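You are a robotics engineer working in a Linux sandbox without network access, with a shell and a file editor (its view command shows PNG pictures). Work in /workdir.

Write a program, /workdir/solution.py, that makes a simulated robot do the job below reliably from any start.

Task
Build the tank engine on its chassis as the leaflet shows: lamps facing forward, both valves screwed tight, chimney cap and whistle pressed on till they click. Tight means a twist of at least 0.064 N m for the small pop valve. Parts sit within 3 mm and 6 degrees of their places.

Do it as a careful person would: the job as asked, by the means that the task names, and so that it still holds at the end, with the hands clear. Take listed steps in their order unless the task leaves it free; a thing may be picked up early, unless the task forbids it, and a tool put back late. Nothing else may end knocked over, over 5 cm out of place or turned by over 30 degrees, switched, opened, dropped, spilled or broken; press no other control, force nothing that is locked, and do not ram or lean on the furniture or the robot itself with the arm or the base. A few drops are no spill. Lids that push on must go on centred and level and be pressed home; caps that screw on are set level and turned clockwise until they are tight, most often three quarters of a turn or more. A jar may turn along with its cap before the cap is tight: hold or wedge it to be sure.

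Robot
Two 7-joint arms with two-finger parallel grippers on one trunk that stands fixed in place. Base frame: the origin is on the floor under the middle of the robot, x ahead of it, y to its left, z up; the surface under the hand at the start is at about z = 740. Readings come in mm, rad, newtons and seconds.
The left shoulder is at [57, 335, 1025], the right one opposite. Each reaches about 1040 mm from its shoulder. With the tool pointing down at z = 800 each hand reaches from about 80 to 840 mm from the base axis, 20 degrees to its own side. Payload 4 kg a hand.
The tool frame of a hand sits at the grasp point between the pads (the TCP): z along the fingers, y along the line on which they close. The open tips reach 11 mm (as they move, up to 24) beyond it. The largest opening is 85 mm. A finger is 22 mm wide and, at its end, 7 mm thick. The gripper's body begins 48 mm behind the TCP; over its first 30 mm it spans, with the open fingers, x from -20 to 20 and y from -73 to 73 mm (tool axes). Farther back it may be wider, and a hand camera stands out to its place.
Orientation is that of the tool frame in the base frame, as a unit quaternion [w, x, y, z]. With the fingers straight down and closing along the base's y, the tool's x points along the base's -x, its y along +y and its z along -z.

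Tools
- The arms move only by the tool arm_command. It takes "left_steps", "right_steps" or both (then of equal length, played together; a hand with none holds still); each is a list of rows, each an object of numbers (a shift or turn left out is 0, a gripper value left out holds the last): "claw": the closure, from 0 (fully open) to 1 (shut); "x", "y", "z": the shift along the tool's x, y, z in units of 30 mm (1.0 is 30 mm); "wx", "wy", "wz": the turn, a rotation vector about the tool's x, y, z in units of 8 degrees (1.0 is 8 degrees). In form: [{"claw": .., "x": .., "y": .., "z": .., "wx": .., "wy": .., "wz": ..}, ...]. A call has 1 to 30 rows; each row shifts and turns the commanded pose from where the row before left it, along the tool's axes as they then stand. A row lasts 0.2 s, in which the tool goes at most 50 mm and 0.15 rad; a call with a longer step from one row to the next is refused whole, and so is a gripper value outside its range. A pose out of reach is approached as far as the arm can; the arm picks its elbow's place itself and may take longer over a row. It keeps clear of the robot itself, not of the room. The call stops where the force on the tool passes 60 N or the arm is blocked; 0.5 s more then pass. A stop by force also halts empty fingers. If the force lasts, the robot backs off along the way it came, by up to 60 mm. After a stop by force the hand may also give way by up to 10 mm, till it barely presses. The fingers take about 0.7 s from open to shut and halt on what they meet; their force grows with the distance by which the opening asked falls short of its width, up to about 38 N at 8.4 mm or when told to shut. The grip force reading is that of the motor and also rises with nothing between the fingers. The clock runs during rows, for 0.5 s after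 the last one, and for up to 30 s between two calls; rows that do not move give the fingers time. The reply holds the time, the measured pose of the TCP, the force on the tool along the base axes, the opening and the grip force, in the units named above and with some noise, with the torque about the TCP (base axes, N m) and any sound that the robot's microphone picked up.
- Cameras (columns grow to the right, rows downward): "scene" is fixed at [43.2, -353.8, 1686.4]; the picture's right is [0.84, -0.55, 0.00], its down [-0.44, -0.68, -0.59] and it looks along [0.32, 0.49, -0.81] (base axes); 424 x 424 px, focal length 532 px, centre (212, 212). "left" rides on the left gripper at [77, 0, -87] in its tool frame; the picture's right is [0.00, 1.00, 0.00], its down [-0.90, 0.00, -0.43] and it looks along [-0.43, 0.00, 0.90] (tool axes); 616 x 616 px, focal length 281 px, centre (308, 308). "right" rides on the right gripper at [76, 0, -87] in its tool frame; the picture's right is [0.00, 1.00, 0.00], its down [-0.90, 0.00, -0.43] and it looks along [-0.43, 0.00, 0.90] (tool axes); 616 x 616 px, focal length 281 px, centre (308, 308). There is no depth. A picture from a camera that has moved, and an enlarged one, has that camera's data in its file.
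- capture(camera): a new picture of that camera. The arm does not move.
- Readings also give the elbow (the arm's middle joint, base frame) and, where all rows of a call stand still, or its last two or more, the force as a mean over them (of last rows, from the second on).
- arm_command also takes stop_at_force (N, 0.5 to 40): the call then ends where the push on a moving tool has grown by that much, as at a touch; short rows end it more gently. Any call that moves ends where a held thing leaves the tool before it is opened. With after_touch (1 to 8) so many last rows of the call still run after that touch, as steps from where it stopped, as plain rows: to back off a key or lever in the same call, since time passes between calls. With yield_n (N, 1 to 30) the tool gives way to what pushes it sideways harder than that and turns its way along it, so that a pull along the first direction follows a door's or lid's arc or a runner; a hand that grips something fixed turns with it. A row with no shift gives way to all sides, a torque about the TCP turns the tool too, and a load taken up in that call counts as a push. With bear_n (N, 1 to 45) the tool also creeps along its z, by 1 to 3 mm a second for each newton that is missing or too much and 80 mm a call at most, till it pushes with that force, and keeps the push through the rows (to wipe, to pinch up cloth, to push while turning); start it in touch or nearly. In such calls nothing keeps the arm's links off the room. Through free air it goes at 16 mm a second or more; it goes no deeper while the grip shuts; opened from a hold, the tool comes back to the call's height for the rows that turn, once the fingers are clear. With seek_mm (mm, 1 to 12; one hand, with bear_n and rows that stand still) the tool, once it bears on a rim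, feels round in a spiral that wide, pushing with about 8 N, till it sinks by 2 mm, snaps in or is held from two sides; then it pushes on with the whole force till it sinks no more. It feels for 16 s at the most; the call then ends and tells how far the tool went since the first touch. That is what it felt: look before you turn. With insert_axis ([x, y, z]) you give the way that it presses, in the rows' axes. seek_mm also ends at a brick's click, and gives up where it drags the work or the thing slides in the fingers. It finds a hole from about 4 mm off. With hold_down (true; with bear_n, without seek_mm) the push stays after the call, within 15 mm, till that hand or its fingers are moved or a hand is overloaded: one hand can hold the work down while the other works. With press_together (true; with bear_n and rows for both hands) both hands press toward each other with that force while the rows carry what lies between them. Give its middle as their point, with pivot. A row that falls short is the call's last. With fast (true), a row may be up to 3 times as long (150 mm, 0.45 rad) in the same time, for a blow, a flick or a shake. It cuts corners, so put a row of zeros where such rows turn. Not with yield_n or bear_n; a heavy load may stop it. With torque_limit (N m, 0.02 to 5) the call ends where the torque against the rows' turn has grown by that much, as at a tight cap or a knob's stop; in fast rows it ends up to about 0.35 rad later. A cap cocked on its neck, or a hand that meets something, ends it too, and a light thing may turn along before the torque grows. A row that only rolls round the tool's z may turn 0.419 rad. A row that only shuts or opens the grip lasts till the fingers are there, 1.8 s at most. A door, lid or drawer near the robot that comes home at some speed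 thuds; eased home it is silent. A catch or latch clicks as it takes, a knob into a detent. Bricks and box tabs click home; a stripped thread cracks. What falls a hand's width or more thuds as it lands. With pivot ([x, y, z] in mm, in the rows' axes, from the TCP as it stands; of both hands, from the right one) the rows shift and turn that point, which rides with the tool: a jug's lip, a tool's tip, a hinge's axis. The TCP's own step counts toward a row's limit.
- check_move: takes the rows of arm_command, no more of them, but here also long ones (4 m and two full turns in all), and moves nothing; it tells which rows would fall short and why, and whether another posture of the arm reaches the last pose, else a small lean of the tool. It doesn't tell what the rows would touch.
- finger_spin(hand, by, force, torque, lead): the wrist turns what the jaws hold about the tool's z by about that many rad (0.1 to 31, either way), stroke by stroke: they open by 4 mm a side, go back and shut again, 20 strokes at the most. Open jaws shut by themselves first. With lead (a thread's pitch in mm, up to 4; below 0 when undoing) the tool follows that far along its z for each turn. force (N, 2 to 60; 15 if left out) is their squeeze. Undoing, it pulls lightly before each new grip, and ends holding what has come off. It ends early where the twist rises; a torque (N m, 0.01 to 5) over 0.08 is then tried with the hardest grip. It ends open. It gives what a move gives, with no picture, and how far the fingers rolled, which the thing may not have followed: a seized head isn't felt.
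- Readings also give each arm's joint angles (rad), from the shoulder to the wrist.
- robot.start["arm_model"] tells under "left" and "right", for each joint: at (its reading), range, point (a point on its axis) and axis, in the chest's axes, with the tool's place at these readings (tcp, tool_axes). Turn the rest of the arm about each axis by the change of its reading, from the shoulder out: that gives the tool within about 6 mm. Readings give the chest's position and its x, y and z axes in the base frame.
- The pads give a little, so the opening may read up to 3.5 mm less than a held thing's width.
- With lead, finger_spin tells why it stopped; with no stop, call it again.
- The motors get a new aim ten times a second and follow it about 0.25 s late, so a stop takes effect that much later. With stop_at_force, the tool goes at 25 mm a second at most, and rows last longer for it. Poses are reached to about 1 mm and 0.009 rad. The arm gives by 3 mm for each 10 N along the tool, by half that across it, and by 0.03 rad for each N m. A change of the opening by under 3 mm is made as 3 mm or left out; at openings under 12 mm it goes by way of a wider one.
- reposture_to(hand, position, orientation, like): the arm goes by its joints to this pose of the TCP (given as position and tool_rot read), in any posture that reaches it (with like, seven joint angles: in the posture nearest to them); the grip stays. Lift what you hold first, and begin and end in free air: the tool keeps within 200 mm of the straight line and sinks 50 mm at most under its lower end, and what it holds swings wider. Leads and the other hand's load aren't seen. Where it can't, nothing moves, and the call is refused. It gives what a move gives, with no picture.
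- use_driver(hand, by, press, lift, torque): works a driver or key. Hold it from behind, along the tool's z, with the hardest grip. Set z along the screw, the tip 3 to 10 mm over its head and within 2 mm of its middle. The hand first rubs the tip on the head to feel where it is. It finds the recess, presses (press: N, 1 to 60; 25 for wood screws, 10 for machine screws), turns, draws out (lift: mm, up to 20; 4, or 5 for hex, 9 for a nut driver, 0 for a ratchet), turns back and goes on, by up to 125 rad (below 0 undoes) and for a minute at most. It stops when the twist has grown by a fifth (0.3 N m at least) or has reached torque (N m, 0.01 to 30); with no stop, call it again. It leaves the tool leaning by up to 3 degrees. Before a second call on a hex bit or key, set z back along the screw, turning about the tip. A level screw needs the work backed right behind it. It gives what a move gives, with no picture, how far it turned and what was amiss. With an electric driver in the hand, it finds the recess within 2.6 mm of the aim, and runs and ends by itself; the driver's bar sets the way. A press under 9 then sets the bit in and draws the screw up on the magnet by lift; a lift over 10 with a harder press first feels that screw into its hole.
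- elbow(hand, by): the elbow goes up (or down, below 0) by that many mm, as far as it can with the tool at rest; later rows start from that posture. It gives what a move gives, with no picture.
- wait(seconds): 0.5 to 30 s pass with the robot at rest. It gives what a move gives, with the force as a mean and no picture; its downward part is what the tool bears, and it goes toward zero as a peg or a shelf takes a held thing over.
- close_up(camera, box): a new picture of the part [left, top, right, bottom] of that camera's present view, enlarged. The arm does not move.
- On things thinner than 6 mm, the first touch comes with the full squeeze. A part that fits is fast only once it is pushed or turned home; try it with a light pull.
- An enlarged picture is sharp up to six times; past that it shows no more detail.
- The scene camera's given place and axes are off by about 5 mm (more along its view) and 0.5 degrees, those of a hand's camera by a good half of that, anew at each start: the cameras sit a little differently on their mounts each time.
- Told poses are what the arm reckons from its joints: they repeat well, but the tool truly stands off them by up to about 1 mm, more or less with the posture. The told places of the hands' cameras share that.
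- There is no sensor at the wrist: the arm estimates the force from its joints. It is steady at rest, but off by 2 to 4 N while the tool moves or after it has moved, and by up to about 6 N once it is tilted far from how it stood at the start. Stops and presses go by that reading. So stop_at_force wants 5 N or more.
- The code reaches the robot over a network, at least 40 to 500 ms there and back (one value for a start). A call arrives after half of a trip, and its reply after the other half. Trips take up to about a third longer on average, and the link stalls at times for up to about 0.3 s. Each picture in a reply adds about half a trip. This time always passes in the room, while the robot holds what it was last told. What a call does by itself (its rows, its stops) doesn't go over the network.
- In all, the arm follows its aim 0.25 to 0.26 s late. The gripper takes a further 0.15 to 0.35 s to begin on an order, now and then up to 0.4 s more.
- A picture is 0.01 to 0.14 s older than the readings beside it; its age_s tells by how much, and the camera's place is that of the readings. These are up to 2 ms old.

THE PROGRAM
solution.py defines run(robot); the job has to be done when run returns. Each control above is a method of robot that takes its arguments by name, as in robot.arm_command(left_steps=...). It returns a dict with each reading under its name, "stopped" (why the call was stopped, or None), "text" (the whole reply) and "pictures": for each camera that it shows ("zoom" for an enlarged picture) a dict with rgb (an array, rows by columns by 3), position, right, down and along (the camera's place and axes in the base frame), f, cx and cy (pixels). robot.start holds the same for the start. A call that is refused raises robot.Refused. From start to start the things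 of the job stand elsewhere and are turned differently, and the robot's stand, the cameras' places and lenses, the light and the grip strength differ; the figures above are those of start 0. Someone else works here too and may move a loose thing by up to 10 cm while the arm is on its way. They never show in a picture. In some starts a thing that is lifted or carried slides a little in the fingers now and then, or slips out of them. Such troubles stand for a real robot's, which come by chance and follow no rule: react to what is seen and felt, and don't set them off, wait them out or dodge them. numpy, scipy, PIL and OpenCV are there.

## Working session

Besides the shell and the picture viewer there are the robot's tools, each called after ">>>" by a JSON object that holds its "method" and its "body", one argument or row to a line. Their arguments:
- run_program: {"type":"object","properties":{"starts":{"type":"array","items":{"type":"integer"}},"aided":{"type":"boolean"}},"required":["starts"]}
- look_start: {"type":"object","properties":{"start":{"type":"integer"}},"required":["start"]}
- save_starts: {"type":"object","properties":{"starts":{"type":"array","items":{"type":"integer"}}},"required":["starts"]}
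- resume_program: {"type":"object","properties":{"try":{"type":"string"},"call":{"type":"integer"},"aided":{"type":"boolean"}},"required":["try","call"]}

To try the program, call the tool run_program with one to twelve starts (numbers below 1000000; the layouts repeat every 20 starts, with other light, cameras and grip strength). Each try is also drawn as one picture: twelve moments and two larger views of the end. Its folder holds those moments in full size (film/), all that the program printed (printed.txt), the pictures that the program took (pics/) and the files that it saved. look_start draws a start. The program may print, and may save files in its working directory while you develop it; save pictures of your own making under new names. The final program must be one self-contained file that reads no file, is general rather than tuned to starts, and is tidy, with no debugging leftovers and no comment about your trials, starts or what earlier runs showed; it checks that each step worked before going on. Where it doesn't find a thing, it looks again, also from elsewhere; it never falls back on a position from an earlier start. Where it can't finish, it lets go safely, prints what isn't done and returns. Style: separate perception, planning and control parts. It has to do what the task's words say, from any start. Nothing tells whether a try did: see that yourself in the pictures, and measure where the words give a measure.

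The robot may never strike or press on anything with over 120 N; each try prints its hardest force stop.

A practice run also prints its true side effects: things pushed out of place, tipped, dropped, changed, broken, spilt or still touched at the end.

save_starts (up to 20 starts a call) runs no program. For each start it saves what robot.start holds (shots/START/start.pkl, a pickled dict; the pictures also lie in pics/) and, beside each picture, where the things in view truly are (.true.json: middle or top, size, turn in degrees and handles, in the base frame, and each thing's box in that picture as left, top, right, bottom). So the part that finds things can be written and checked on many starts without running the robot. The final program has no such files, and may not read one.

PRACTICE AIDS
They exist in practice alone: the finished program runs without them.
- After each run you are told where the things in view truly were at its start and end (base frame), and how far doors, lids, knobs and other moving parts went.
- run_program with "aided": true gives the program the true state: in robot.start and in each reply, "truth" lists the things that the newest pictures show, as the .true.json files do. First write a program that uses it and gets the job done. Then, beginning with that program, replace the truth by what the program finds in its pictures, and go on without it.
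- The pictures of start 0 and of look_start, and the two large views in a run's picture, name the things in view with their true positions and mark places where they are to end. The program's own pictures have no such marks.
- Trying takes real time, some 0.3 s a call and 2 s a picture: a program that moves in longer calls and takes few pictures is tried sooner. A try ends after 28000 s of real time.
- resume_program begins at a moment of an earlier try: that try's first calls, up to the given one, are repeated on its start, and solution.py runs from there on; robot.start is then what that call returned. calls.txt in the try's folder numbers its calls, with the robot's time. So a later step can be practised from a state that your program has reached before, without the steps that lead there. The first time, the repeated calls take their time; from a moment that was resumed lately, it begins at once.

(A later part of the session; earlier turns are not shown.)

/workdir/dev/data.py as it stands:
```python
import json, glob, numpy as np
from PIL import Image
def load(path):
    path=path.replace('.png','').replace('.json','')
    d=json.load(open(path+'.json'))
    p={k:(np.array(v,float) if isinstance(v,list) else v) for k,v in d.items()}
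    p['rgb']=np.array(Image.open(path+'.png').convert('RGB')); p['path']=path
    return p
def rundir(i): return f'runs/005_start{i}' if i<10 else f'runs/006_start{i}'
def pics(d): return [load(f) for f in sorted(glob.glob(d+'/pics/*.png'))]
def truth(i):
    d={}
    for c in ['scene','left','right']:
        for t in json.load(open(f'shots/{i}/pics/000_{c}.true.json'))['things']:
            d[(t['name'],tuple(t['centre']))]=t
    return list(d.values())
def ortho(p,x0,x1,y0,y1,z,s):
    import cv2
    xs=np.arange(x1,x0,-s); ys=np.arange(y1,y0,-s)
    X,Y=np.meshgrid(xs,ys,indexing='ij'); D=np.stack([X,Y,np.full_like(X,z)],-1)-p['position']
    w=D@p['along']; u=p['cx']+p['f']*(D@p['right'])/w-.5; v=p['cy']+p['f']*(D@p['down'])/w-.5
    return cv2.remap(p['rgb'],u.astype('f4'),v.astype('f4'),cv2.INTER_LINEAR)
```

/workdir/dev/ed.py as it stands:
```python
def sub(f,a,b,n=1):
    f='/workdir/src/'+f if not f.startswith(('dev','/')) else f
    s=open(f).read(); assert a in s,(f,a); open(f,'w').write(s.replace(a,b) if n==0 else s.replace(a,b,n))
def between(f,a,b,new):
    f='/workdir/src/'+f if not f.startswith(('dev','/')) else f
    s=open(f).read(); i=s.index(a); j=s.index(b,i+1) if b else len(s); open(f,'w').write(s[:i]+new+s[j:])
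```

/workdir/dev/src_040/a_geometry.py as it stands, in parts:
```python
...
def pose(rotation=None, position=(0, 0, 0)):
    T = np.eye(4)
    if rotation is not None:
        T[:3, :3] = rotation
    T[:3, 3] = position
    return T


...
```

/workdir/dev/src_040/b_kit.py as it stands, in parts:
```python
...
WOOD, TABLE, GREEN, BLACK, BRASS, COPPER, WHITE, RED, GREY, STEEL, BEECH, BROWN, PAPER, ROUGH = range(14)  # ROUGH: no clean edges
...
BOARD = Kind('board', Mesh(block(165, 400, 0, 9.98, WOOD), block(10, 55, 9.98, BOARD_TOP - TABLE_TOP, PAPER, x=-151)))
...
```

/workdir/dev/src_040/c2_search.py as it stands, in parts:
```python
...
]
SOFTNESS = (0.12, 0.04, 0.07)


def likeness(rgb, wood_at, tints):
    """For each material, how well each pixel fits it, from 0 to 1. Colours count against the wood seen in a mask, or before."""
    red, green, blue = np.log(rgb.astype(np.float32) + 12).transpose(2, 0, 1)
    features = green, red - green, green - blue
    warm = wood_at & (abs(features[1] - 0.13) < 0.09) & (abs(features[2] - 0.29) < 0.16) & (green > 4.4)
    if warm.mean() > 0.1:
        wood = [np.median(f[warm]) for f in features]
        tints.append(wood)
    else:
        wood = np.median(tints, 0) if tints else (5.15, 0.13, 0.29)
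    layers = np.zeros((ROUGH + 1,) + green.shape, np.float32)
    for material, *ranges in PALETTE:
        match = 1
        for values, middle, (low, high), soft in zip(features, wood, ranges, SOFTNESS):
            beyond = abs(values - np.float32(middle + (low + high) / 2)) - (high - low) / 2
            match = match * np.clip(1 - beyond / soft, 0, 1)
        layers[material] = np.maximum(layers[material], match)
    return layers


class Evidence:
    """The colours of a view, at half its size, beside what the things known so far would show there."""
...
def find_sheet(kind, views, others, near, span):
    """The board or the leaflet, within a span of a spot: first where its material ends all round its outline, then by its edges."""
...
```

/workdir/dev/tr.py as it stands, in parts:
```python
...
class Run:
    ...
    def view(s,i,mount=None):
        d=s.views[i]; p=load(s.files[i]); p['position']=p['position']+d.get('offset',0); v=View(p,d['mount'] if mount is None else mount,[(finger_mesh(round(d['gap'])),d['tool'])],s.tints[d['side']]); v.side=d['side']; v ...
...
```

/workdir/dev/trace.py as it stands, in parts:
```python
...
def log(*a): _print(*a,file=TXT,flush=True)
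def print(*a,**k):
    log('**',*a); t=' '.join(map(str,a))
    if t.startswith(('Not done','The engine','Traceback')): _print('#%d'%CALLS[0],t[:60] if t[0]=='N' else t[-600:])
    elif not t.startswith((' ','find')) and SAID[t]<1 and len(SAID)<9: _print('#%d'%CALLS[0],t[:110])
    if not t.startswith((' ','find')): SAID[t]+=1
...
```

View /workdir/view/a.png

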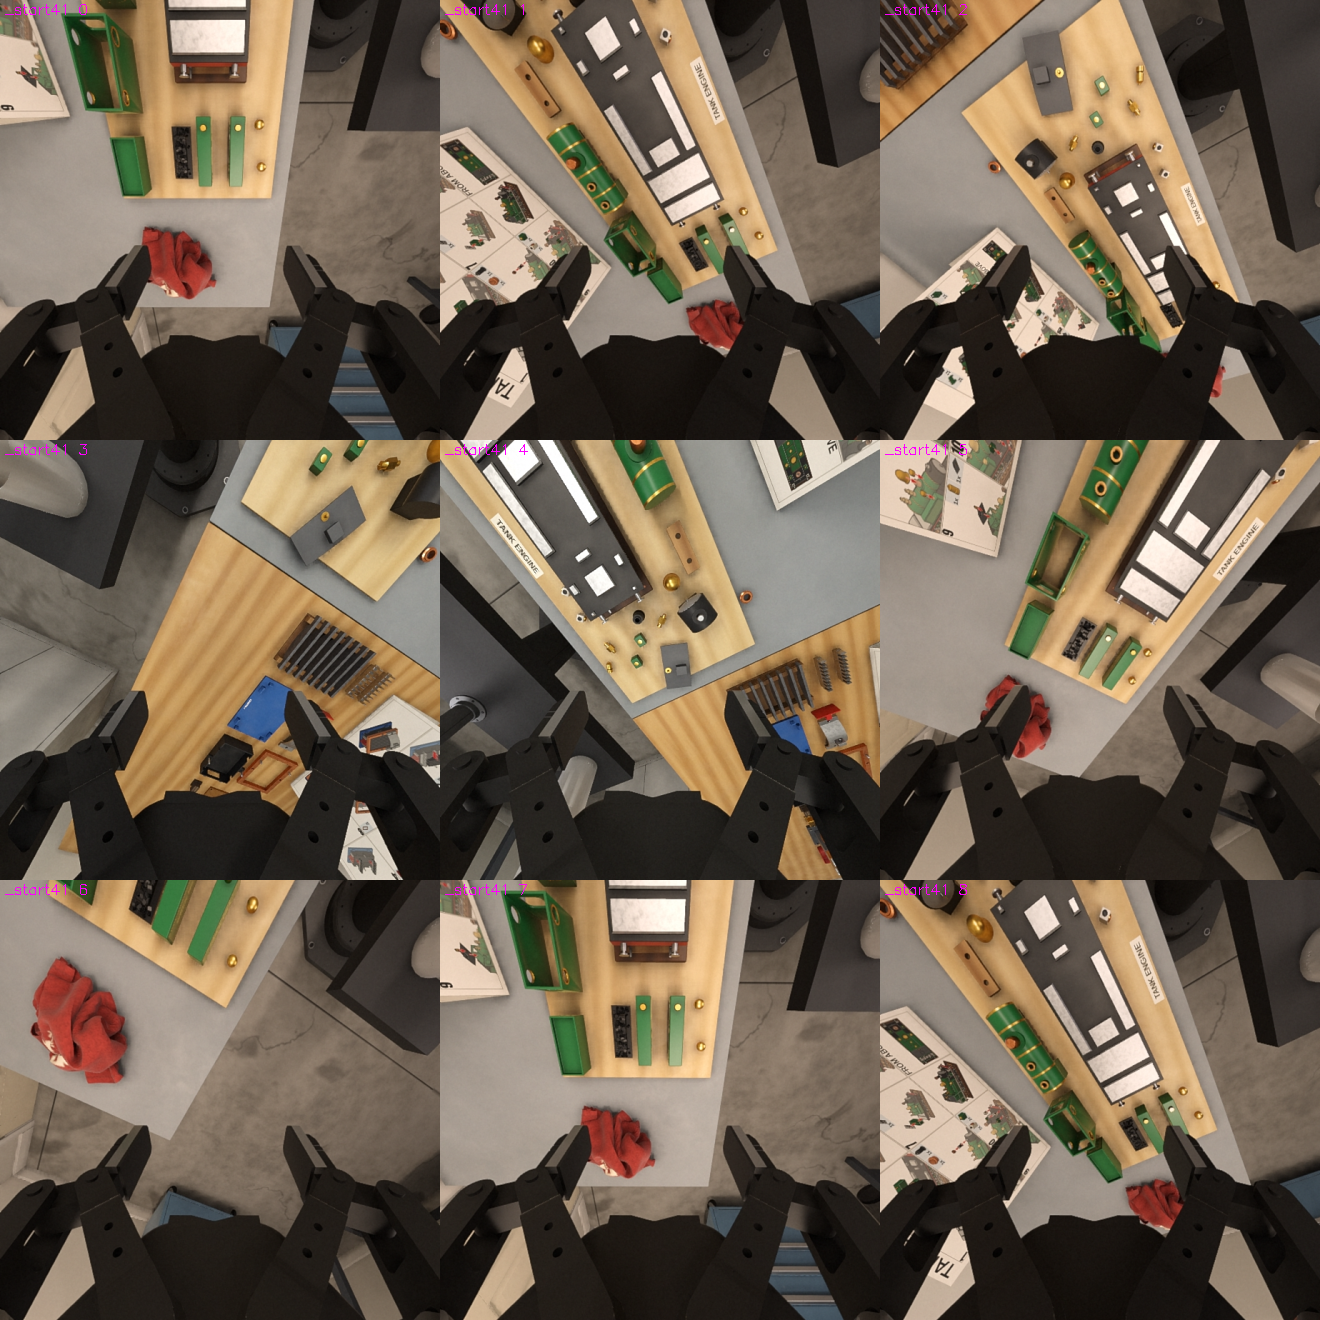

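```bash
cd /workdir && cat > /tmp/t1.py <<'EOF'
exec(open('/workdir/dev/tr.py').read())
r=Run('040_start41')
print(r.tints)
for i,pts in [(0,[(330,250),(210,250),(365,60),(150,350),(450,250)]),(1,[(330,330),(170,110),(60,120)]),(4,[(300,200),(340,270),(500,200)]),(3,[(400,100),(250,400),(560,200)])]:
    v=r.view(i); f=np.log(v.rgb.astype(float)+12)
    for x,y in pts:
        p=np.median(f[y-4:y+4,x-4:x+4].reshape(-1,3),0); print(i,v.side,(x,y),'g %.2f r-g %.2f g-b %.2f'%(p[1],p[0]-p[1],p[1]-p[2]))
# tints over all runs
import glob
for d in sorted(glob.glob('/workdir/runs/0[234]*_start*')):
    if not os.path.exists(d+'/trace.pkl'): continue
    try: r=Run(d)
    except Exception as e: continue
    print(d[-12:],{k:(np.round(np.median(t,0),2).tolist() if len(t) else None) for k,t in r.tints.items()})
EOF
python /tmp/t1.py 2>&1 | tail -90
```

```text
{'left': [], 'right': []}
0 left (330, 250) g 5.24 r-g -0.10 g-b 0.25
0 left (210, 250) g 4.56 r-g 0.07 g-b 0.59
0 left (365, 60) g 5.28 r-g 0.19 g-b 0.32
0 left (150, 350) g 5.13 r-g 0.07 g-b 0.07
0 left (450, 250) g 4.84 r-g 0.13 g-b 0.13
1 left (330, 330) g 5.14 r-g 0.22 g-b 0.37
1 left (170, 110) g 5.18 r-g 0.21 g-b 0.34
1 left (60, 120) g 5.01 r-g 0.06 g-b 0.07
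4 right (300, 200) g 4.98 r-g 0.19 g-b 0.33
4 right (340, 270) g 5.20 r-g 0.17 g-b 0.34
4 right (500, 200) g 5.13 r-g -0.01 g-b 0.02
3 right (400, 100) g 5.34 r-g 0.12 g-b 0.29
3 right (250, 400) g 5.05 r-g 0.25 g-b 0.46
3 right (560, 200) g 5.07 r-g 0.01 g-b 0.03
s/020_start0 {'left': [5.130000114440918, 0.10999999940395355, 0.27000001072883606], 'right': [5.139999866485596, 0.14000000059604645, 0.3100000023841858]}
s/021_start0 {'left': [5.159999847412109, 0.10999999940395355, 0.27000001072883606], 'right': [5.170000076293945, 0.12999999523162842, 0.30000001192092896]}
s/021_start1 {'left': [5.159999847412109, 0.14000000059604645, 0.27000001072883606], 'right': [5.119999885559082, 0.1599999964237213, 0.3100000023841858]}
s/022_start0 {'left': [5.159999847412109, 0.10999999940395355, 0.2800000011920929], 'right': [5.210000038146973, 0.12999999523162842, 0.3100000023841858]}
s/022_start2 {'left': [5.110000133514404, 0.15000000596046448, 0.28999999165534973], 'right': [5.159999847412109, 0.1599999964237213, 0.30000001192092896]}
s/022_start3 {'left': [5.170000076293945, 0.18000000715255737, 0.3100000023841858], 'right': [5.320000171661377, 0.11999999731779099, 0.30000001192092896]}
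s/022_start4 {'left': [5.199999809265137, 0.12999999523162842, 0.30000001192092896], 'right': [5.190000057220459, 0.17000000178813934, 0.3100000023841858]}
s/025_start0 {'left': [5.230000019073486, 0.10000000149011612, 0.27000001072883606], 'right': [5.239999771118164, 0.11999999731779099, 0.30000001192092896]}
s/025_start2 {'left': [5.059999942779541, 0.1599999964237213, 0.30000001192092896], 'right': [5.119999885559082, 0.1599999964237213, 0.3100000023841858]}
s/025_start3 {'left': [5.119999885559082, 0.18000000715255737, 0.30000001192092896], 'right': [5.260000228881836, 0.12999999523162842, 0.30000001192092896]}
s/025_start5 {'left': [5.110000133514404, 0.15000000596046448, 0.30000001192092896], 'right': [5.099999904632568, 0.15000000596046448, 0.3100000023841858]}
/026_start11 {'left': [5.150000095367432, 0.11999999731779099, 0.2800000011920929], 'right': [5.170000076293945, 0.14000000059604645, 0.3100000023841858]}
/026_start12 {'left': [5.170000076293945, 0.10999999940395355, 0.25999999046325684], 'right': [5.230000019073486, 0.18000000715255737, 0.3100000023841858]}
/026_start13 {'left': [5.230000019073486, 0.10999999940395355, 0.30000001192092896], 'right': [5.179999828338623, 0.10000000149011612, 0.27000001072883606]}
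s/026_start6 {'left': [5.079999923706055, 0.17000000178813934, 0.30000001192092896], 'right': [4.989999771118164, 0.15000000596046448, 0.2800000011920929]}
s/026_start7 {'left': [5.25, 0.11999999731779099, 0.30000001192092896], 'right': [5.119999885559082, 0.12999999523162842, 0.30000001192092896]}
s/026_start8 {'left': [5.079999923706055, 0.1599999964237213, 0.2800000011920929], 'right': [5.059999942779541, 0.11999999731779099, 0.30000001192092896]}
s/026_start9 {'left': [5.159999847412109, 0.12999999523162842, 0.27000001072883606], 'right': [5.159999847412109, 0.14000000059604645, 0.28999999165534973]}
/027_start20 {'left': [5.159999847412109, 0.10999999940395355, 0.27000001072883606], 'right': [5.110000133514404, 0.12999999523162842, 0.25999999046325684]}
/027_start30 {'left': [5.340000152587891, 0.10999999940395355, 0.23999999463558197], 'right': [5.179999828338623, 0.10999999940395355, 0.27000001072883606]}
/027_start34 {'left': [5.239999771118164, 0.10999999940395355, 0.27000001072883606], 'right': [5.28000020980835, 0.10999999940395355, 0.27000001072883606]}
/027_start35 {'left': [5.369999885559082, 0.11999999731779099, 0.27000001072883606], 'right': [5.190000057220459, 0.12999999523162842, 0.27000001072883606]}
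/027_start36 {'left': [5.090000152587891, 0.1599999964237213, 0.33000001311302185], 'right': [5.139999866485596, 0.17000000178813934, 0.33000001311302185]}
/027_start37 {'left': [5.130000114440918, 0.18000000715255737, 0.3199999928474426], 'right': [5.179999828338623, 0.1599999964237213, 0.3100000023841858]}
/027_start38 {'left': [5.159999847412109, 0.11999999731779099, 0.28999999165534973], 'right': [5.190000057220459, 0.12999999523162842, 0.2800000011920929]}
/027_start39 {'left': [5.230000019073486, 0.12999999523162842, 0.2800000011920929], 'right': [5.130000114440918, 0.1599999964237213, 0.30000001192092896]}
/028_start21 {'left': [5.210000038146973, 0.15000000596046448, 0.33000001311302185], 'right': [5.230000019073486, 0.15000000596046448, 0.3199999928474426]}
/028_start22 {'left': [5.210000038146973, 0.07999999821186066, 0.27000001072883606], 'right': [5.21999979019165, 0.12999999523162842, 0.3100000023841858]}
/028_start23 {'left': [5.150000095367432, 0.05999999865889549, 0.2800000011920929], 'right': [5.199999809265137, 0.18000000715255737, 0.33000001311302185]}
/028_start24 {'left': [5.210000038146973, 0.14000000059604645, 0.28999999165534973], 'right': [5.110000133514404, 0.11999999731779099, 0.28999999165534973]}
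/028_start50 {'left': [5.199999809265137, 0.10000000149011612, 0.25999999046325684], 'right': [5.190000057220459, 0.11999999731779099, 0.25999999046325684]}
/028_start54 {'left': [5.099999904632568, 0.18000000715255737, 0.3100000023841858], 'right': [5.099999904632568, 0.15000000596046448, 0.3100000023841858]}
/028_start55 {'left': [4.989999771118164, 0.10999999940395355, 0.25999999046325684], 'right': [5.099999904632568, 0.15000000596046448, 0.28999999165534973]}
/028_start56 {'left': [5.199999809265137, 0.12999999523162842, 0.2800000011920929], 'right': [5.170000076293945, 0.12999999523162842, 0.27000001072883606]}
029_start100 {'left': [5.190000057220459, 0.10999999940395355, 0.27000001072883606], 'right': [5.21999979019165, 0.10000000149011612, 0.25999999046325684]}
029_start101 {'left': [5.230000019073486, 0.10999999940395355, 0.2800000011920929], 'right': [5.159999847412109, 0.10999999940395355, 0.27000001072883606]}
029_start102 {'left': [5.210000038146973, 0.12999999523162842, 0.2800000011920929], 'right': [5.210000038146973, 0.17000000178813934, 0.3100000023841858]}
029_start103 {'left': [5.289999961853027, 0.09000000357627869, 0.20999999344348907], 'right': [5.110000133514404, 0.11999999731779099, 0.2800000011920929]}
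s/030_start0 {'left': [5.119999885559082, 0.11999999731779099, 0.27000001072883606], 'right': [5.159999847412109, 0.12999999523162842, 0.30000001192092896]}
030_start205 {'left': [5.210000038146973, 0.14000000059604645, 0.28999999165534973], 'right': [5.25, 0.11999999731779099, 0.28999999165534973]}
030_start207 {'left': [5.170000076293945, 0.12999999523162842, 0.27000001072883606], 'right': [5.150000095367432, 0.15000000596046448, 0.30000001192092896]}
030_start208 {'left': [5.210000038146973, 0.1599999964237213, 0.2800000011920929], 'right': [5.239999771118164, 0.18000000715255737, 0.33000001311302185]}
031_start103 {'left': [5.28000020980835, 0.09000000357627869, 0.20999999344348907], 'right': [5.130000114440918, 0.11999999731779099, 0.2800000011920929]}
032_start103 {'left': [5.28000020980835, 0.09000000357627869, 0.20999999344348907], 'right': [5.130000114440918, 0.11999999731779099, 0.2800000011920929]}
033_start103 {'left': [5.199999809265137, 0.09000000357627869, 0.20999999344348907], 'right': [5.110000133514404, 0.11999999731779099, 0.2800000011920929]}
034_start102 {'left': [5.239999771118164, 0.11999999731779099, 0.2800000011920929], 'right': [5.210000038146973, 0.17000000178813934, 0.3100000023841858]}
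035_start102 {'left': None, 'right': None}
/036_start25 {'left': [5.150000095367432, 0.12999999523162842, 0.28999999165534973], 'right': [5.099999904632568, 0.11999999731779099, 0.28999999165534973]}
/036_start26 {'left': [5.239999771118164, 0.10999999940395355, 0.27000001072883606], 'right': [5.210000038146973, 0.1599999964237213, 0.30000001192092896]}
/036_start27 {'left': [5.210000038146973, 0.12999999523162842, 0.28999999165534973], 'right': [5.190000057220459, 0.11999999731779099, 0.2800000011920929]}
/036_start28 {'left': [5.110000133514404, 0.11999999731779099, 0.2800000011920929], 'right': [5.070000171661377, 0.15000000596046448, 0.30000001192092896]}
/036_start29 {'left': [5.130000114440918, 0.11999999731779099, 0.2800000011920929], 'right': [5.210000038146973, 0.15000000596046448, 0.30000001192092896]}
/036_start31 {'left': [5.199999809265137, 0.11999999731779099, 0.25], 'right': [5.099999904632568, 0.10999999940395355, 0.25999999046325684]}
/036_start32 {'left': [5.210000038146973, 0.09000000357627869, 0.30000001192092896], 'right': [5.230000019073486, 0.15000000596046448, 0.28999999165534973]}
/036_start33 {'left': [5.210000038146973, 0.15000000596046448, 0.28999999165534973], 'right': [5.190000057220459, 0.11999999731779099, 0.27000001072883606]}
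/037_start32 {'left': [5.190000057220459, 0.09000000357627869, 0.30000001192092896], 'right': [5.230000019073486, 0.14000000059604645, 0.2800000011920929]}
/038_start40 {'left': [5.239999771118164, 0.10999999940395355, 0.25999999046325684], 'right': [5.179999828338623, 0.11999999731779099, 0.27000001072883606]}
/038_start57 {'left': [5.179999828338623, 0.1599999964237213, 0.3100000023841858], 'right': [5.139999866485596, 0.1599999964237213, 0.30000001192092896]}
/038_start58 {'left': [5.260000228881836, 0.17000000178813934, 0.3199999928474426], 'right': [5.349999904632568, 0.12999999523162842, 0.3199999928474426]}
/038_start59 {'left': [5.179999828338623, 0.14000000059604645, 0.28999999165534973], 'right': [5.25, 0.12999999523162842, 0.2800000011920929]}
/038_start61 {'left': [5.190000057220459, 0.10999999940395355, 0.27000001072883606], 'right': [5.139999866485596, 0.12999999523162842, 0.27000001072883606]}
/038_start64 {'left': [5.239999771118164, 0.14000000059604645, 0.27000001072883606], 'right': [5.300000190734863, 0.10999999940395355, 0.25999999046325684]}
/038_start70 {'left': [5.230000019073486, 0.1599999964237213, 0.3100000023841858], 'right': [5.239999771118164, 0.09000000357627869, 0.25999999046325684]}
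/038_start72 {'left': [5.050000190734863, 0.11999999731779099, 0.25999999046325684], 'right': [5.269999980926514, 0.10999999940395355, 0.23999999463558197]}
/039_start64 {'left': [5.190000057220459, 0.14000000059604645, 0.27000001072883606], 'right': [5.21999979019165, 0.11999999731779099, 0.25999999046325684]}
/040_start41 {'left': None, 'right': None}
/040_start42 {'left': [5.210000038146973, 0.14000000059604645, 0.30000001192092896], 'right': [5.099999904632568, 0.15000000596046448, 0.3100000023841858]}
/040_start43 {'left': [5.230000019073486, 0.15000000596046448, 0.3100000023841858], 'right': [5.300000190734863, 0.15000000596046448, 0.3199999928474426]}
/040_start46 {'left': [5.159999847412109, 0.14000000059604645, 0.2800000011920929], 'right': [5.28000020980835, 0.11999999731779099, 0.27000001072883606]}
/040_start49 {'left': [5.090000152587891, 0.10999999940395355, 0.27000001072883606], 'right': [5.210000038146973, 0.11999999731779099, 0.28999999165534973]}
/040_start74 {'left': [5.139999866485596, 0.12999999523162842, 0.2800000011920929], 'right': [5.119999885559082, 0.14000000059604645, 0.28999999165534973]}
/040_start80 {'left': [5.400000095367432, 0.09000000357627869, 0.25], 'right': [5.260000228881836, 0.17000000178813934, 0.3100000023841858]}
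/040_start84 {'left': [4.960000038146973, 0.10999999940395355, 0.27000001072883606], 'right': [5.119999885559082, 0.17000000178813934, 0.3199999928474426]}
```

```bash
cd /workdir && cat dev/lib.py; cat > /tmp/t2.py <<'EOF'
exec(open('/workdir/dev/tr.py').read())
r=Run('040_start41')
print(len(r.finds),[ (f['wanted'],f['zone'],f['views']) for f in r.finds])
views=[r.view(i) for i in range(3)]
b=find_sheet(BOARD, views, (), (480, 120), (200, 330)); print(b and b.pose[:3,3], r.tints)
print(BOARD.mesh.high)
e=Evidence(views[1],[])
im=np.hstack([cv2.resize(views[1].rgb[...,::-1],(308,308))]+[np.repeat((e.layers[m].reshape(308,308,1)*255).astype(np.uint8),3,2) for m in (WOOD,BLACK,STEEL)])
cv2.imwrite('/workdir/view/a.png',im)
EOF
python /tmp/t2.py
```

```text
import sys,pickle,os,glob,time; sys.path.insert(0,'/workdir/dev')
from data import *; from mont import mont
for _f in sorted(glob.glob('/workdir/src/[a-z]*.py')): exec(compile(open(_f).read(),_f,'exec'))
Kind.__repr__=lambda k:k.name; Thing.__repr__=lambda t:'%s%s'%(t.kind.name,t.middle.round())
np.set_printoptions(precision=2,suppress=True,linewidth=170)
def draw(view,bodies,crop=None,size=None,gain=1,others=None,rot=True):
    im=view.rgb.copy(); P=[]
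    for i,(m,T) in enumerate(bodies):
        e=expected_edges(view,m,T,[b for j,b in enumerate(bodies) if j!=i] if others is None else others,count=400); P.append(e.pixels)
    P=np.concatenate(P+[np.zeros((0,2))]); size=size or im.shape[0]
    if crop and len(P): c=(P.min(0)+P.max(0))/2; h=(P.max(0)-P.min(0)).max()*.5*crop
    else: c=view.size/2; h=view.size[0]/2
    s=size/(2*h); M=np.array([[s,0,size/2-s*(c[0]-.5)-.5],[0,s,size/2-s*(c[1]-.5)-.5]])
    im=cv2.warpAffine(im,M,(size,size),flags=cv2.INTER_CUBIC if s>=1 else cv2.INTER_AREA)
    if gain!=1: im=(255*(im/255.)**(1/gain)).astype('u1')
    for q in (P-c)*s+size/2:
        if 0<=q[0]<size and 0<=q[1]<size: im[int(q[1]),int(q[0])]=(255,0,255)
    return im[::-1,::-1].copy() if rot else im
CAM=pose(np.array([[0,1,0],[-.903,0,-.43],[-.43,0,.903]]).T,(76.5,0,-87))
def hviews(d,last=None,gap=85.):
    out=[]; cams={}
    for p in pics(d)[:last]:
        t=p['path'].split('_')[-1]
        if t!='zoom': cams[t]=p['position']
        hand=min(cams,key=lambda c:np.linalg.norm(cams[c]-p['position']))
        if hand=='scene': continue
        v=View(p); v.blockers=[(finger_mesh(gap),v.told@inverse(CAM))]; v.hand=hand; v.zoom=t=='zoom'; v.path=p['path']; out.append(v)
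    return out
def up(x,y,yaw,z=749): return shift(x,y,z)@turn(Z,yaw)
5 [(['chassis'], array([402.86, -16.84, 602.86, 423.16]), [0, 1, 2]), (['chassis'], array([399.22, -18.94, 599.22, 421.06]), [0, 1, 2, 3, 4, 5, 6]), (['chassis'], array([402.86, -17.22, 602.86, 422.78]), [7, 8, 9]), (['chassis'], array([402.94, -16.91, 602.94, 423.09]), [14, 15, 16]), (['chassis'], array([399.1 , -18.36, 599.1 , 421.64]), [14, 15, 16, 17, 18, 19, 20])]
[502.86 203.16 738.98] {'left': [[np.float32(4.8441873), np.float32(0.1271553), np.float32(0.1449337)], [np.float32(4.8121843), np.float32(0.1346569), np.float32(0.15700388)], [np.float32(5.2257466), np.float32(0.18637848), np.float32(0.3022809)]], 'right': []}
[165. 400.  10.]
```

View /workdir/view/a.png

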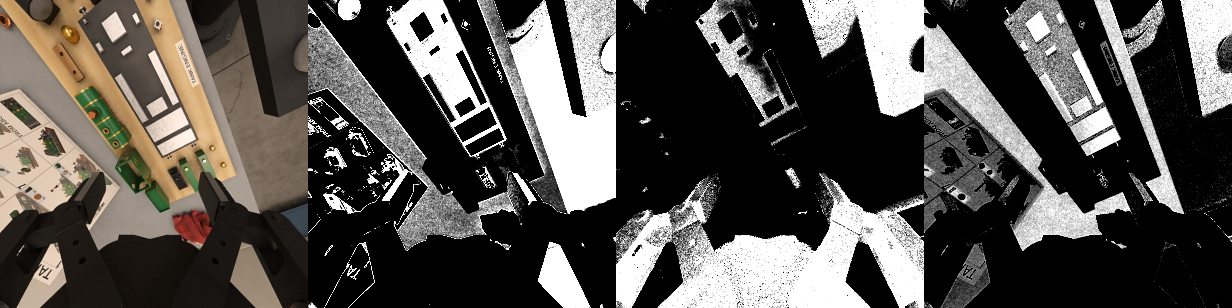

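```bash
cd /workdir && cat > /tmp/e1.py <<'EOF'
exec(open('/workdir/dev/ed.py').read())
sub('c2_search.py','''def likeness(rgb, wood_at, tints):
    """For each material, how well each pixel fits it, from 0 to 1. Colours count against the wood seen in a mask, or before."""
    red, green, blue = np.log(rgb.astype(np.float32) + 12).transpose(2, 0, 1)
    features = green, red - green, green - blue
    warm = wood_at & (abs(features[1] - 0.13) < 0.09) & (abs(features[2] - 0.29) < 0.16) & (green > 4.4)
    if warm.mean() > 0.1:
        wood = [np.median(f[warm]) for f in features]
        tints.append(wood)
    else:
        wood = np.median(tints, 0) if tints else (5.15, 0.13, 0.29)
''','''def wood_tint(features, wood_at):
    """The brightness and colour of the wood in a mask, as a list of one, or of none if little of it shows."""
    tint = PLAIN_WOOD
    for above, red_span, blue_span in [(0.04, 0.15, 0.13), (0, 0.09, 0.12), (0, 0.09, 0.12)]:
        warm = wood_at & (features[0] > 4.4) & (abs(features[1] - tint[1]) < red_span) & (abs(features[2] - tint[2] - above) < blue_span)
        if warm.mean() < (0.02 if above else 0.08):
            return []
        tint = [np.median(values[warm]) for values in features]
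    return [tint]


def likeness(rgb, wood_at, tints):
    """For each material, how well each pixel fits it, from 0 to 1. Colours count against the wood seen in a mask, or before."""
    red, green, blue = np.log(rgb.astype(np.float32) + 12).transpose(2, 0, 1)
    features = green, red - green, green - blue
    seen = wood_tint(features, wood_at)
    tints += seen
    wood = np.median(seen or tints or [PLAIN_WOOD], 0)
''')
sub('c2_search.py','''SOFTNESS = (0.12, 0.04, 0.07)
''','''SOFTNESS = (0.12, 0.04, 0.07)
PLAIN_WOOD = (5.15, 0.13, 0.29)       # the wood itself under white light
''')
EOF
python /tmp/e1.py && cat src/c1_edges.py
```

```text
# ======================================================================================
# Perception
# ======================================================================================

class View:
    """A picture with its camera. `mount` is the measured correction to the camera's told place.

    `tints` collects the colour of the board's wood in the pictures of one camera.
    """

    def __init__(self, picture, mount=None, blockers=(), tints=None):
        self.tints = [] if tints is None else tints
        self.rgb = np.ascontiguousarray(picture['rgb'][..., :3])
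        self.f, self.centre = float(picture['f']), np.array([picture['cx'], picture['cy']], float)
        axes = np.array([picture['right'], picture['down'], picture['along']], float).T
        self.told = pose(Rotation.from_matrix(axes).as_matrix(), picture['position'])
        self.blockers = list(blockers)
        self.size = np.array(self.rgb.shape[1::-1])
        self.set_mount(np.eye(4) if mount is None else mount)

    def set_mount(self, mount):
        self.mount, self.pose = mount, self.told @ mount
        self.eye, self.axes = self.pose[:3, 3], self.pose[:3, :3]

    def project(self, points):
        """Pixels and depths of points."""
        local = (np.asarray(points, float) - self.eye) @ self.axes
        depth = np.maximum(local[..., 2], 1.0)
        return self.centre + self.f * local[..., :2] / depth[..., None], depth

    def rays(self, pixels):
        flat = (np.asarray(pixels, float) - self.centre) / self.f
        return np.concatenate([flat, np.ones(flat.shape[:-1] + (1,))], -1) @ self.axes.T

    def within(self, pixels, margin=2):
        return ((pixels > margin) & (pixels < self.size - margin)).all(-1)

    def cast(self, mesh, T, rays):
        return mesh.cast(apply(inverse(T), self.eye), rays @ T[:3, :3])

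    def hidden(self, points, others, slack=1.0):
        """Which points lie behind the fingers or behind one of the other (mesh, pose) pairs."""
        rays = points - self.eye
        limit = 1 - slack / np.linalg.norm(rays, axis=1)
        hidden = np.zeros(len(points), bool)
        for mesh, T in itertools.chain(self.blockers, others):
            hidden |= self.cast(mesh, T, rays)[0] < limit
        return hidden

    @lru_cache(maxsize=16)
    def smoothed(self, level):
        """The logarithm of the colours, blurred over 2 ** (level / 2) pixels."""
        return cv2.GaussianBlur(np.log(self.rgb.astype(np.float32) + 25), (0, 0), 2 ** (level / 2))


def sample(image, pixels):
    """Image values at an (n, m, 2) array of pixel positions."""
    grid = (pixels - 0.5).astype(np.float32)
    return cv2.remap(image, grid[..., 0], grid[..., 1], cv2.INTER_LINEAR, borderMode=cv2.BORDER_REPLICATE)


Edges = namedtuple('Edges', 'view points pixels normals scale offsets strengths', defaults=[None, None])


def expected_edges(view, mesh, T, others=(), count=260):
    """Points on the edges of a mesh that the view should show, with their image normals."""
    eye = apply(inverse(T), view.eye)
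    first, second = mesh.facing(eye)[mesh.sides].T
    rough = (mesh.colours[mesh.sides] == ROUGH).T
    shown = np.flatnonzero(((first != second) | (first & second & mesh.sharp)) & ~(rough[0] & rough[1]))
    ends, depths = view.project(apply(T, mesh.ends[shown]))
    lengths = np.linalg.norm(ends[:, 1] - ends[:, 0], axis=1) * (depths.min(1) > 20)
    total = np.concatenate([[0], np.cumsum(np.minimum(lengths, 2000))])
    marks = np.arange(0.5, min(count * 8, total[-1] / 2)) * max(total[-1] / (count * 8), 2)
    index = np.minimum(np.searchsorted(total, marks) - 1, len(shown) - 1)
    along = (marks - total[index]) / np.maximum(total[index + 1] - total[index], 1e-9)
    edge = shown[index]
    points = mesh.ends[edge, 0] + along[:, None] * (mesh.ends[edge, 1] - mesh.ends[edge, 0])
    pixels, depths = view.project(apply(T, points))
    keep = np.flatnonzero(view.within(pixels, 4))
    keep = keep[::max(1, round(len(keep) / (2 * count)))]
    if len(keep):
        keep = keep[~view.hidden(apply(T, points[keep]), [(mesh, T)], 0.4)]
    if len(keep):
        keep = keep[~view.hidden(apply(T, points[keep]), others, 2.0)]
    tangents = unit(ends[index[keep], 1] - ends[index[keep], 0])
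    normals = np.stack([tangents[:, 1], -tangents[:, 0]], 1)
    return Edges(view, points[keep], pixels[keep], normals, view.f / depths[keep])


def measured_edges(edges, reach):
    """Looks to both sides of each expected point, `reach` mm far, for the three best changes of colour."""
    step = max(reach * float(np.median(edges.scale)) / 12, 0.6)
    ticks = np.arange(-14, 15) * step
    line = edges.pixels[:, None] + ticks[None, :, None] * edges.normals[:, None]
    tangents = edges.normals[:, None, ::-1] * [-1, 1]
    image = edges.view.smoothed(round(2 * math.log2(max(0.7, 0.7 * step))))
    profile = sum(sample(image, line + tangents * k * max(step, 1.5)) for k in (-1, 0, 1)) / 3
    change = profile[:, 2:] - profile[:, :-2]
    grey = change.mean(2, keepdims=True)
    slope = np.linalg.norm(grey + 2 * (change - grey), axis=2)
    before, here, after = slope[:, :-2], slope[:, 1:-1], slope[:, 2:]
    peaks = np.where((here > before) & (here >= after), here, 0)
    offsets = ticks[2:-2] + step * 0.5 * (before - after) / np.minimum(before - 2 * here + after, -1e-6)
    best = np.argsort(-peaks, 1)[:, :3]
    peaks, offsets = np.take_along_axis(peaks, best, 1), np.take_along_axis(offsets, best, 1)
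    strengths = peaks ** 2 / (peaks ** 2 + 0.08 ** 2) * np.sqrt(peaks / np.maximum(peaks[:, :1], 1e-6))
    return edges._replace(offsets=np.where(peaks > 0, offsets, 1e3), strengths=strengths)


def edge_errors(edges, T, spread):
    """How far each point is from the edge that it is taken to belong to (mm), with weight and gradient."""
    view, points = edges.view, apply(T, edges.points)
    pixels, depths = view.project(points)
    gone = ((pixels - edges.pixels) * edges.normals).sum(1)
    errors = (edges.offsets - gone[:, None]) / edges.scale[:, None]
    spread = np.maximum(spread, 0.7 / edges.scale)[:, None]
    odds = edges.strengths * np.exp(-0.5 * np.minimum((errors / spread) ** 2, 50))
    shares = odds / (odds.sum(1, keepdims=True) + 0.2)
    weights = shares.sum(1)
    lean = ((pixels - view.centre) * edges.normals).sum(1) / view.f
    gradient = np.column_stack([edges.normals, -lean]) @ view.axes.T * (view.f / depths / edges.scale)[:, None]
    support = odds.max(1)
    return (shares * errors).sum(1) / np.maximum(weights, 1e-9), weights, gradient, points, support


Fit = namedtuple('Fit', 'pose support shown')


def looseness(T, shifts, turns, axes=np.eye(3), pivot=None):
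    """The information matrix of a pose that is known to so many mm along, and degrees about, the given axes."""
    lever = np.zeros(3) if pivot is None else pivot - T[:3, 3]
    change = np.block([[axes.T, axes.T @ np.cross(np.eye(3), lever).T], [np.zeros((3, 3)), axes.T]])
    sigmas = np.concatenate([np.broadcast_to(shifts, 3), np.radians(np.broadcast_to(turns, 3))])
    return change.T @ np.diag(sigmas ** -2.0) @ change


def fit(mesh, start, views, known, others=(), reaches=(4, 2, 1), mount=None):
    """The pose near `start` at which the edges of a mesh lie on those in the views.

    `known` tells how well the start is known. With `mount`, the camera's mount is found as well and
    set in the views. The result tells what share of the edges was found, and on how many points.
    """
    T, supports = start, []
    for reach in reaches:
        expected = [expected_edges(view, mesh, T, others) for view in views]
        found = [measured_edges(edges, reach) for edges in expected if len(edges.points) >= 8]
        for spread in np.geomspace(0.6 * reach, 0.22 * reach, 5):
            normal, right, supports = np.zeros((12, 12)), np.zeros(12), []
            normal[:6, :6], right[:6] = known, -known @ difference(T, start)
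            normal[6:, 6:] = looseness(np.eye(4), (3, 3, 6), 0.4) * (1e12 if mount is None else 1)
            right[6:] = 0 if mount is None else -normal[6:, 6:] @ difference(mount, np.eye(4))
            for edges in found:
                errors, weights, gradient, points, support = edge_errors(edges, T, spread)
                axes = edges.view.told[:3, :3]
                slopes = np.hstack([gradient, np.cross(points - T[:3, 3], gradient),
                                    -gradient @ axes, -np.cross(points - edges.view.eye, gradient) @ axes])
                weights = weights * 40 / max(len(errors), 150) / np.maximum(max(0.3, spread), 0.7 / edges.scale) ** 2
                normal += slopes.T @ (slopes * weights[:, None])
                right += slopes.T @ (weights * errors)
                supports.append(support)
            step = np.linalg.solve(normal, right)
            T = nudged(T, step[:6])
            if mount is not None:
                mount = nudged(mount, step[6:])
                for view in views:
                    view.set_mount(mount)
    supports = np.concatenate(supports + [[]])
    return Fit(T, float(supports.sum() / max(len(supports), 1)), len(supports))
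```

```bash
cd /workdir && cat > /tmp/e1.py <<'EOF'
exec(open('/workdir/dev/ed.py').read())
between('c2_search.py','def wood_tint(','def likeness(','''def wood_tint(features, wood_at):
    """The brightness and colour of the wood in a mask, as a list of one, or of none if little of it shows."""
    tint, bright = PLAIN_WOOD, wood_at & (features[0] > 4.4)
    for red_span, blue_span, share in [(0.15, 0.11, 0.01), (0.09, 0.11, 0.03), (0.09, 0.14, 0.09)]:
        warm = bright & (abs(features[1] - tint[1]) < red_span) & (abs(features[2] - tint[2]) < blue_span)
        if warm.mean() < share:
            return []
        tint = [np.median(values[warm]) for values in features]
    return [tint]


''')
sub('c2_search.py','PLAIN_WOOD = (5.15, 0.13, 0.29)       # the wood itself under white light','PLAIN_WOOD = (5.15, 0.14, 0.31)       # the wood itself, before the light and the camera tint it')
EOF
cat dev/ed.py; python /tmp/e1.py && sed -n 24,55p src/c2_search.py; nproc; cat dev/trace.py
```

```text
def sub(f,a,b,n=1):
    f='/workdir/src/'+f if not f.startswith(('dev','/')) else f
    s=open(f).read(); assert a in s,(f,a); open(f,'w').write(s.replace(a,b) if n==0 else s.replace(a,b,n))
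def between(f,a,b,new):
    f='/workdir/src/'+f if not f.startswith(('dev','/')) else f
    s=open(f).read(); i=s.index(a); j=s.index(b,i+1) if b else len(s); open(f,'w').write(s[:i]+new+s[j:])
    (PAPER, (0.0, 0.8), (-0.15, -0.02), (-0.3, -0.12)),
    (ROUGH, (-3.0, -0.4), (-0.2, 0.3), (-0.36, 0.1)),
]
SOFTNESS = (0.12, 0.04, 0.07)
PLAIN_WOOD = (5.15, 0.14, 0.31)       # the wood itself, before the light and the camera tint it


def wood_tint(features, wood_at):
    """The brightness and colour of the wood in a mask, as a list of one, or of none if little of it shows."""
    tint, bright = PLAIN_WOOD, wood_at & (features[0] > 4.4)
    for red_span, blue_span, share in [(0.15, 0.11, 0.01), (0.09, 0.11, 0.03), (0.09, 0.14, 0.09)]:
        warm = bright & (abs(features[1] - tint[1]) < red_span) & (abs(features[2] - tint[2]) < blue_span)
        if warm.mean() < share:
            return []
        tint = [np.median(values[warm]) for values in features]
    return [tint]


def likeness(rgb, wood_at, tints):
    """For each material, how well each pixel fits it, from 0 to 1. Colours count against the wood seen in a mask, or before."""
    red, green, blue = np.log(rgb.astype(np.float32) + 12).transpose(2, 0, 1)
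    features = green, red - green, green - blue
    seen = wood_tint(features, wood_at)
    tints += seen
    wood = np.median(seen or tints or [PLAIN_WOOD], 0)
    layers = np.zeros((ROUGH + 1,) + green.shape, np.float32)
    for material, *ranges in PALETTE:
        match = 1
        for values, middle, (low, high), soft in zip(features, wood, ranges, SOFTNESS):
            beyond = abs(values - np.float32(middle + (low + high) / 2)) - (high - low) / 2
            match = match * np.clip(1 - beyond / soft, 0, 1)
        layers[material] = np.maximum(layers[material], match)
2
import pickle, time, traceback, sys, io
np.set_printoptions(precision=1,suppress=True,linewidth=200)
KINDS={k.name:k for k in LOOSE_KINDS+(CHASSIS,BOARD,CARD)}
MESHNAME={id(k.mesh):n for n,k in KINDS.items()}
LOG=[]; CALLS=[0]; PICS=[0]; TXT=open('trace.txt','w'); VIEWS={}; FINDS=[]
_print=print
def log(*a): _print(*a,file=TXT,flush=True)
def print(*a,**k):
    log('**',*a); t=' '.join(map(str,a))
    if t.startswith(('Not done','The engine','Traceback')): _print('#%d'%CALLS[0],t[:60] if t[0]=='N' else t[-600:])
    elif not t.startswith((' ','find')) and SAID[t]<1 and len(SAID)<9: _print('#%d'%CALLS[0],t[:110])
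    if not t.startswith((' ','find')): SAID[t]+=1
SAID=Counter(); LIMIT=[2700]
class Enough(BaseException): pass
def v1(v,n=1): return '['+' '.join('%.*f'%(n,x) for x in v)+']'
_call=Link.call
def call(self,control,**a):
    try: r=_call(self,control,**a); CALLS[0]+=1
    except Setback as e: log('   refused',str(e)[:300],{k:v for k,v in a.items() if not k.endswith('steps')}); raise
    if control in('arm_command','finger_spin','reposture_to','wait'):
        side='right' if 'right_steps' in a or a.get('hand')=='right' else 'left'
        rows=a.get(side+'_steps',[])
        log('   #%d %s %s n%d'%(CALLS[0],control[:4],side[0],len(rows)),' '.join('%s=%s'%(k[:4],v1(v) if k=='like' else v) for k,v in a.items() if not k.endswith('_steps') and k not in('insert_axis','hand','position','orientation')),'t%.0f'%r['time_s'],v1(r[side+'_position']),'F',v1(r[side+'_wrist_force'],0),'q'+v1(r[side+'_joint angles'])*(len(rows)>5 and len(a)==1 or not rows),'g',r[side+'_finger_gap'],r[side+'_grasp_force'],(r['stopped'] or '').replace('the force on the tool changed by as much as was asked','TOUCH').replace('stopped in ','').replace(' (%s hand)'%side,'').split('; the c')[0][:160],{k:str(v)[:200] for k,v in r.items() if not k.startswith(('left_','right_','chest','left joints','right joints','stopped')) and k not in('text','time_s','stopped','pictures','truth')} or '')
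    if control=='check_move' and any('fall short' in k for k in r): log('   #%d check'%CALLS[0],[str(v)[:260] for k,v in r.items() if 'fall short' in k])
    return r
Link.call=call
_look=Arm.look
def look(self,*a,**k):
    v=_look(self,*a,**k); v.call=PICS[0]; PICS[0]+=1; v.tool=self.tool; v.gap=self.gap; v.side=self.side
    VIEWS[v.call]=dict(tool=v.tool,gap=v.gap,mount=v.mount,side=v.side,offset=self.offset,by=traceback.extract_stack()[-2].name); return v
Arm.look=look
_fit=fit
def fit(mesh,start,views,known,others=(),reaches=(4,2,1),mount=None):
    r=_fit(mesh,start,views,known,others,reaches,mount); by=traceback.extract_stack()[-2].name
    if by!='sighted':
        name=MESHNAME.get(id(mesh),'?'); d=difference(r.pose,start)
        LOG.append(dict(name=name,start=start,known=known,others=[(MESHNAME.get(id(m),'?'),T) for m,T in others],reaches=reaches,pose=r.pose,support=r.support,shown=r.shown,views=[v.call for v in views],by=by))
        if by not in('doubt','seen_place') or r.support<.35 or traceback.extract_stack()[-3].name=='line_up': log('  fit[%d] %s %s'%(len(LOG)-1,by,name),[v.call for v in views],'at',v1(r.pose[:3,3]),'d',v1(d[:3]),v1(np.degrees(d[3:])),'sup %.2f n%d'%(r.support,r.shown),'' if mount is None else ('mount',v1(difference(views[0].mount,np.eye(4))*[1,1,1,57.3,57.3,57.3],2)))
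    return r
_reading=best_reading
def best_reading(s,evidence,*a,**k):
    r=_reading(s,evidence,*a,**k); T=r.thing.pose
    log('  read',r.thing.kind.name,v1(T[:3,3]),'yaw %.0f tilt %.0f'%(yaw_of(T),angle_between(T[:3,2],Z)),'s%.2f g%.2f m%.2f'%r[1:],'' if r is s else 'FLIP from m%.2f'%s.merit); return r
_closest=closest_reading
def closest_reading(s,*a):
    r=_closest(s,*a); T=r.thing.pose
    log('  READ',r.thing.kind.name,v1(r.thing.middle),'yaw %.0f up %s'%(yaw_of(T),v1(T[2,:3],2)),'s%.2f g%.2f M%.2f'%r[1:],'' if r.thing is s.thing else 'FLIP from '+v1(s.thing.pose[2,:3],1)); return r
_sighted=sighted
def sighted(kind,T,evidence,scene,rough=True):
    r=_sighted(kind,T,evidence,scene,rough)
    if not rough: log('  fine',kind.name,'s%.2f g%.2f m%.2f'%r[1:])
    return r
_presence=presence
def presence(kind,found,evidence):
    r=_presence(kind,found,evidence); by=traceback.extract_stack()[-2].name
    if by!='doubt' or r<.75: log('  pres',by,kind.name,'%.2f'%r)
    return r
_find=find_things
def find_things(scene,views,wanted,zone,tumbled=False,bar=.78):
    k=dict(bar=bar)
    t0=time.process_time(); before=dump_scene(scene); old=list(scene.known()); r=_find(scene,views,wanted,zone,tumbled,**k)
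    FINDS.append(dict(scene=before,views=[v.call for v in views],wanted=[w.name for w in wanted],zone=zone,tumbled=tumbled,k=k,after=dump_scene(scene),mounts=[v.mount for v in views]))
    left=[w.name for w in wanted]; [left.remove(t.kind.name) for t in scene.known() if t not in old]
    (print if left else log)('find[%d]'%(len(FINDS)-1),'views',[v.call for v in views[:1]+views[-1:]],'of %d'%len(wanted),'NOT',left,'leads',[(l.thing.kind.name,v1(l.thing.middle,0),round(l.merit,2)) for l in r[:3]],'%.0fs'%(time.process_time()-t0)); return r
_next=next_move
def next_move(s,seat):
    t0=time.process_time(); mv=_next(s,seat)
    if mv:
        d=lambda T:'yaw %.0f lean %.0f'%(yaw_of(swing(T[:3,2],-Z)@T@DOWN),angle_between(T[:3,2],-Z)); g=inverse(mv.thing.pose)@mv.take.tool
        log('  plan %s %s cost %.0f w %.1f take[%.0f p%.1f %s] leave[%.0f p%.1f %s] tip %s to %s %.1fs'%(mv.thing.kind.name,mv.side,mv.cost,mv.width,mv.take.cost,mv.take.play,d(mv.take.tool),mv.leave.cost,mv.leave.play,d(mv.leave.tool),v1(apply(g,[0,0,finger_tip(mv.width)])),v1(mv.target.centre,0),time.process_time()-t0))
    return mv
STATES=[]
def dump_scene(s): return dict(things=[(t.kind.name,t.pose,t.seat and t.seat.name,t.fast,t.lost,t.stopovers,t.presses,t.fallen) for t in s.things],board=s.board and s.board.pose,refused=list(s.refused))
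def load_scene(d,s=None):
    s=s or Scene(); seats={x.name:x for x in LEAFLET}
    s.things=[Thing(KINDS[n],T,seats.get(x),*(r[:3]+[0]+r[3:] if len(r)==4 else r)) for n,T,x,*r in d['things']]; s.board=None if d['board'] is None else Thing(BOARD,d['board'])
    s.chassis=next((t for t in s.things if t.kind is CHASSIS),None); s.refused=list(d['refused']); return s
def dump_state(b,name):
    return dict(name=name,scene=dump_scene(b.scene),unsure=list(b.scout.unsure),arms={s:(a.aim,a.mount,a.lens,a.roll_sign,a.camera.f,list(a.camera.tints),a.load and (b.scene.things.index(a.load.thing),a.load.pose,a.load.expected,a.load.width,a.load.source),a.offset,None) for s,a in b.rig.arms.items()},
      calls=CALLS[0],pics=PICS[0],readings={k:v for k,v in b.rig.link.readings.items() if k not in('pictures','truth')})
def load_state(robot,st):
    class R: start=dict(robot.start if 'arm_model' in robot.start else {},**st['readings']) | dict(pictures={s:dict(rgb=np.zeros((616,616,3),'u1'),f=st['arms'][s][4],cx=308,cy=308,right=X,down=Y,along=Z,position=X) for s in SHOULDERS})
    b=Builder(R); b.rig.link.robot=robot; load_scene(st['scene'],b.scene); b.scout.unsure=list(st['unsure']); b.surveyed=True
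    for s,a in b.rig.arms.items():
        a.aim,a.mount,a.lens,a.roll_sign,_,a.camera.tints,l,a.offset,_=st['arms'][s]; a.load=l and Load(b.scene.things[l[0]],*l[1:])
    CALLS[0]=st['calls']; return b
def mark(b,name):
    STATES.append(dump_state(b,name)); log('== [%d] %s  call %d'%(len(STATES)-1,name,CALLS[0])); save()
def save(): pickle.dump(dict(log=LOG,states=STATES,views=VIEWS,finds=FINDS),open('trace.pkl','wb'))
_advance=Builder.advance
def advance(self,seat):
    mark(self,seat.name)
    if self.rig.link.readings['time_s']>LIMIT[0] or sum(s['name']==seat.name for s in STATES)>8: print('Not done: dev limit at',seat.name); raise Enough
    return _advance(self,seat)
Builder.advance=advance
_recheck=Scout.recheck
_run=run
def guarded(f,*a):
    try: f(*a)
    except Enough: pass
    except Exception: print(traceback.format_exc()[-1500:])
    save(); log('cpu %.0f'%time.process_time())
def run(robot): guarded(_run,robot)

def caller(): f=sys._getframe(2); return f.f_code.co_name,f.f_locals
_sink=Arm.sink
def sink(self,*a,**k):
    r=_sink(self,*a,**k); n,L=caller()
    if n=='insert' and len(a)==3: print('  PUT',L['seat'].name,(self.tool[:3,3]-L['goal'][:3,3]).round(1))
    return r
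Arm.sink=sink
_sight=Builder.sight
def sight(self,arm,thing):
    r=_sight(self,arm,thing); n,L=caller()
    if n=='tighten' and 'seated' in L and 'lags' not in L: print('  SPIN',L['seated'],round(r[2,3]-L['floor'],1))
    return r
Builder.sight=sight
_withdraw=Rig.withdraw
def withdraw(self,arm):
    n,L=caller()
    if n=='tighten': print('  LAGS',((np.array(L['lags'])-L['lags'][0]+30)%60-30).round(1),arm.gap)
    return _withdraw(self,arm)
Rig.withdraw=withdraw
_verify=Scout.verify
def verify(self,arm,thing):
    n,L=caller()
    if n=='press': print('  PRESS',thing.fast,L['link'].clicks-L['clicks'],round(L['short'],1))
    return _verify(self,arm,thing)
Scout.verify=verify
_step=Builder.step
def step(self):
    try: return _step(self)
    except (ValueError,IndexError): print(traceback.format_exc()[-1500:]); raise
Builder.step=step
```

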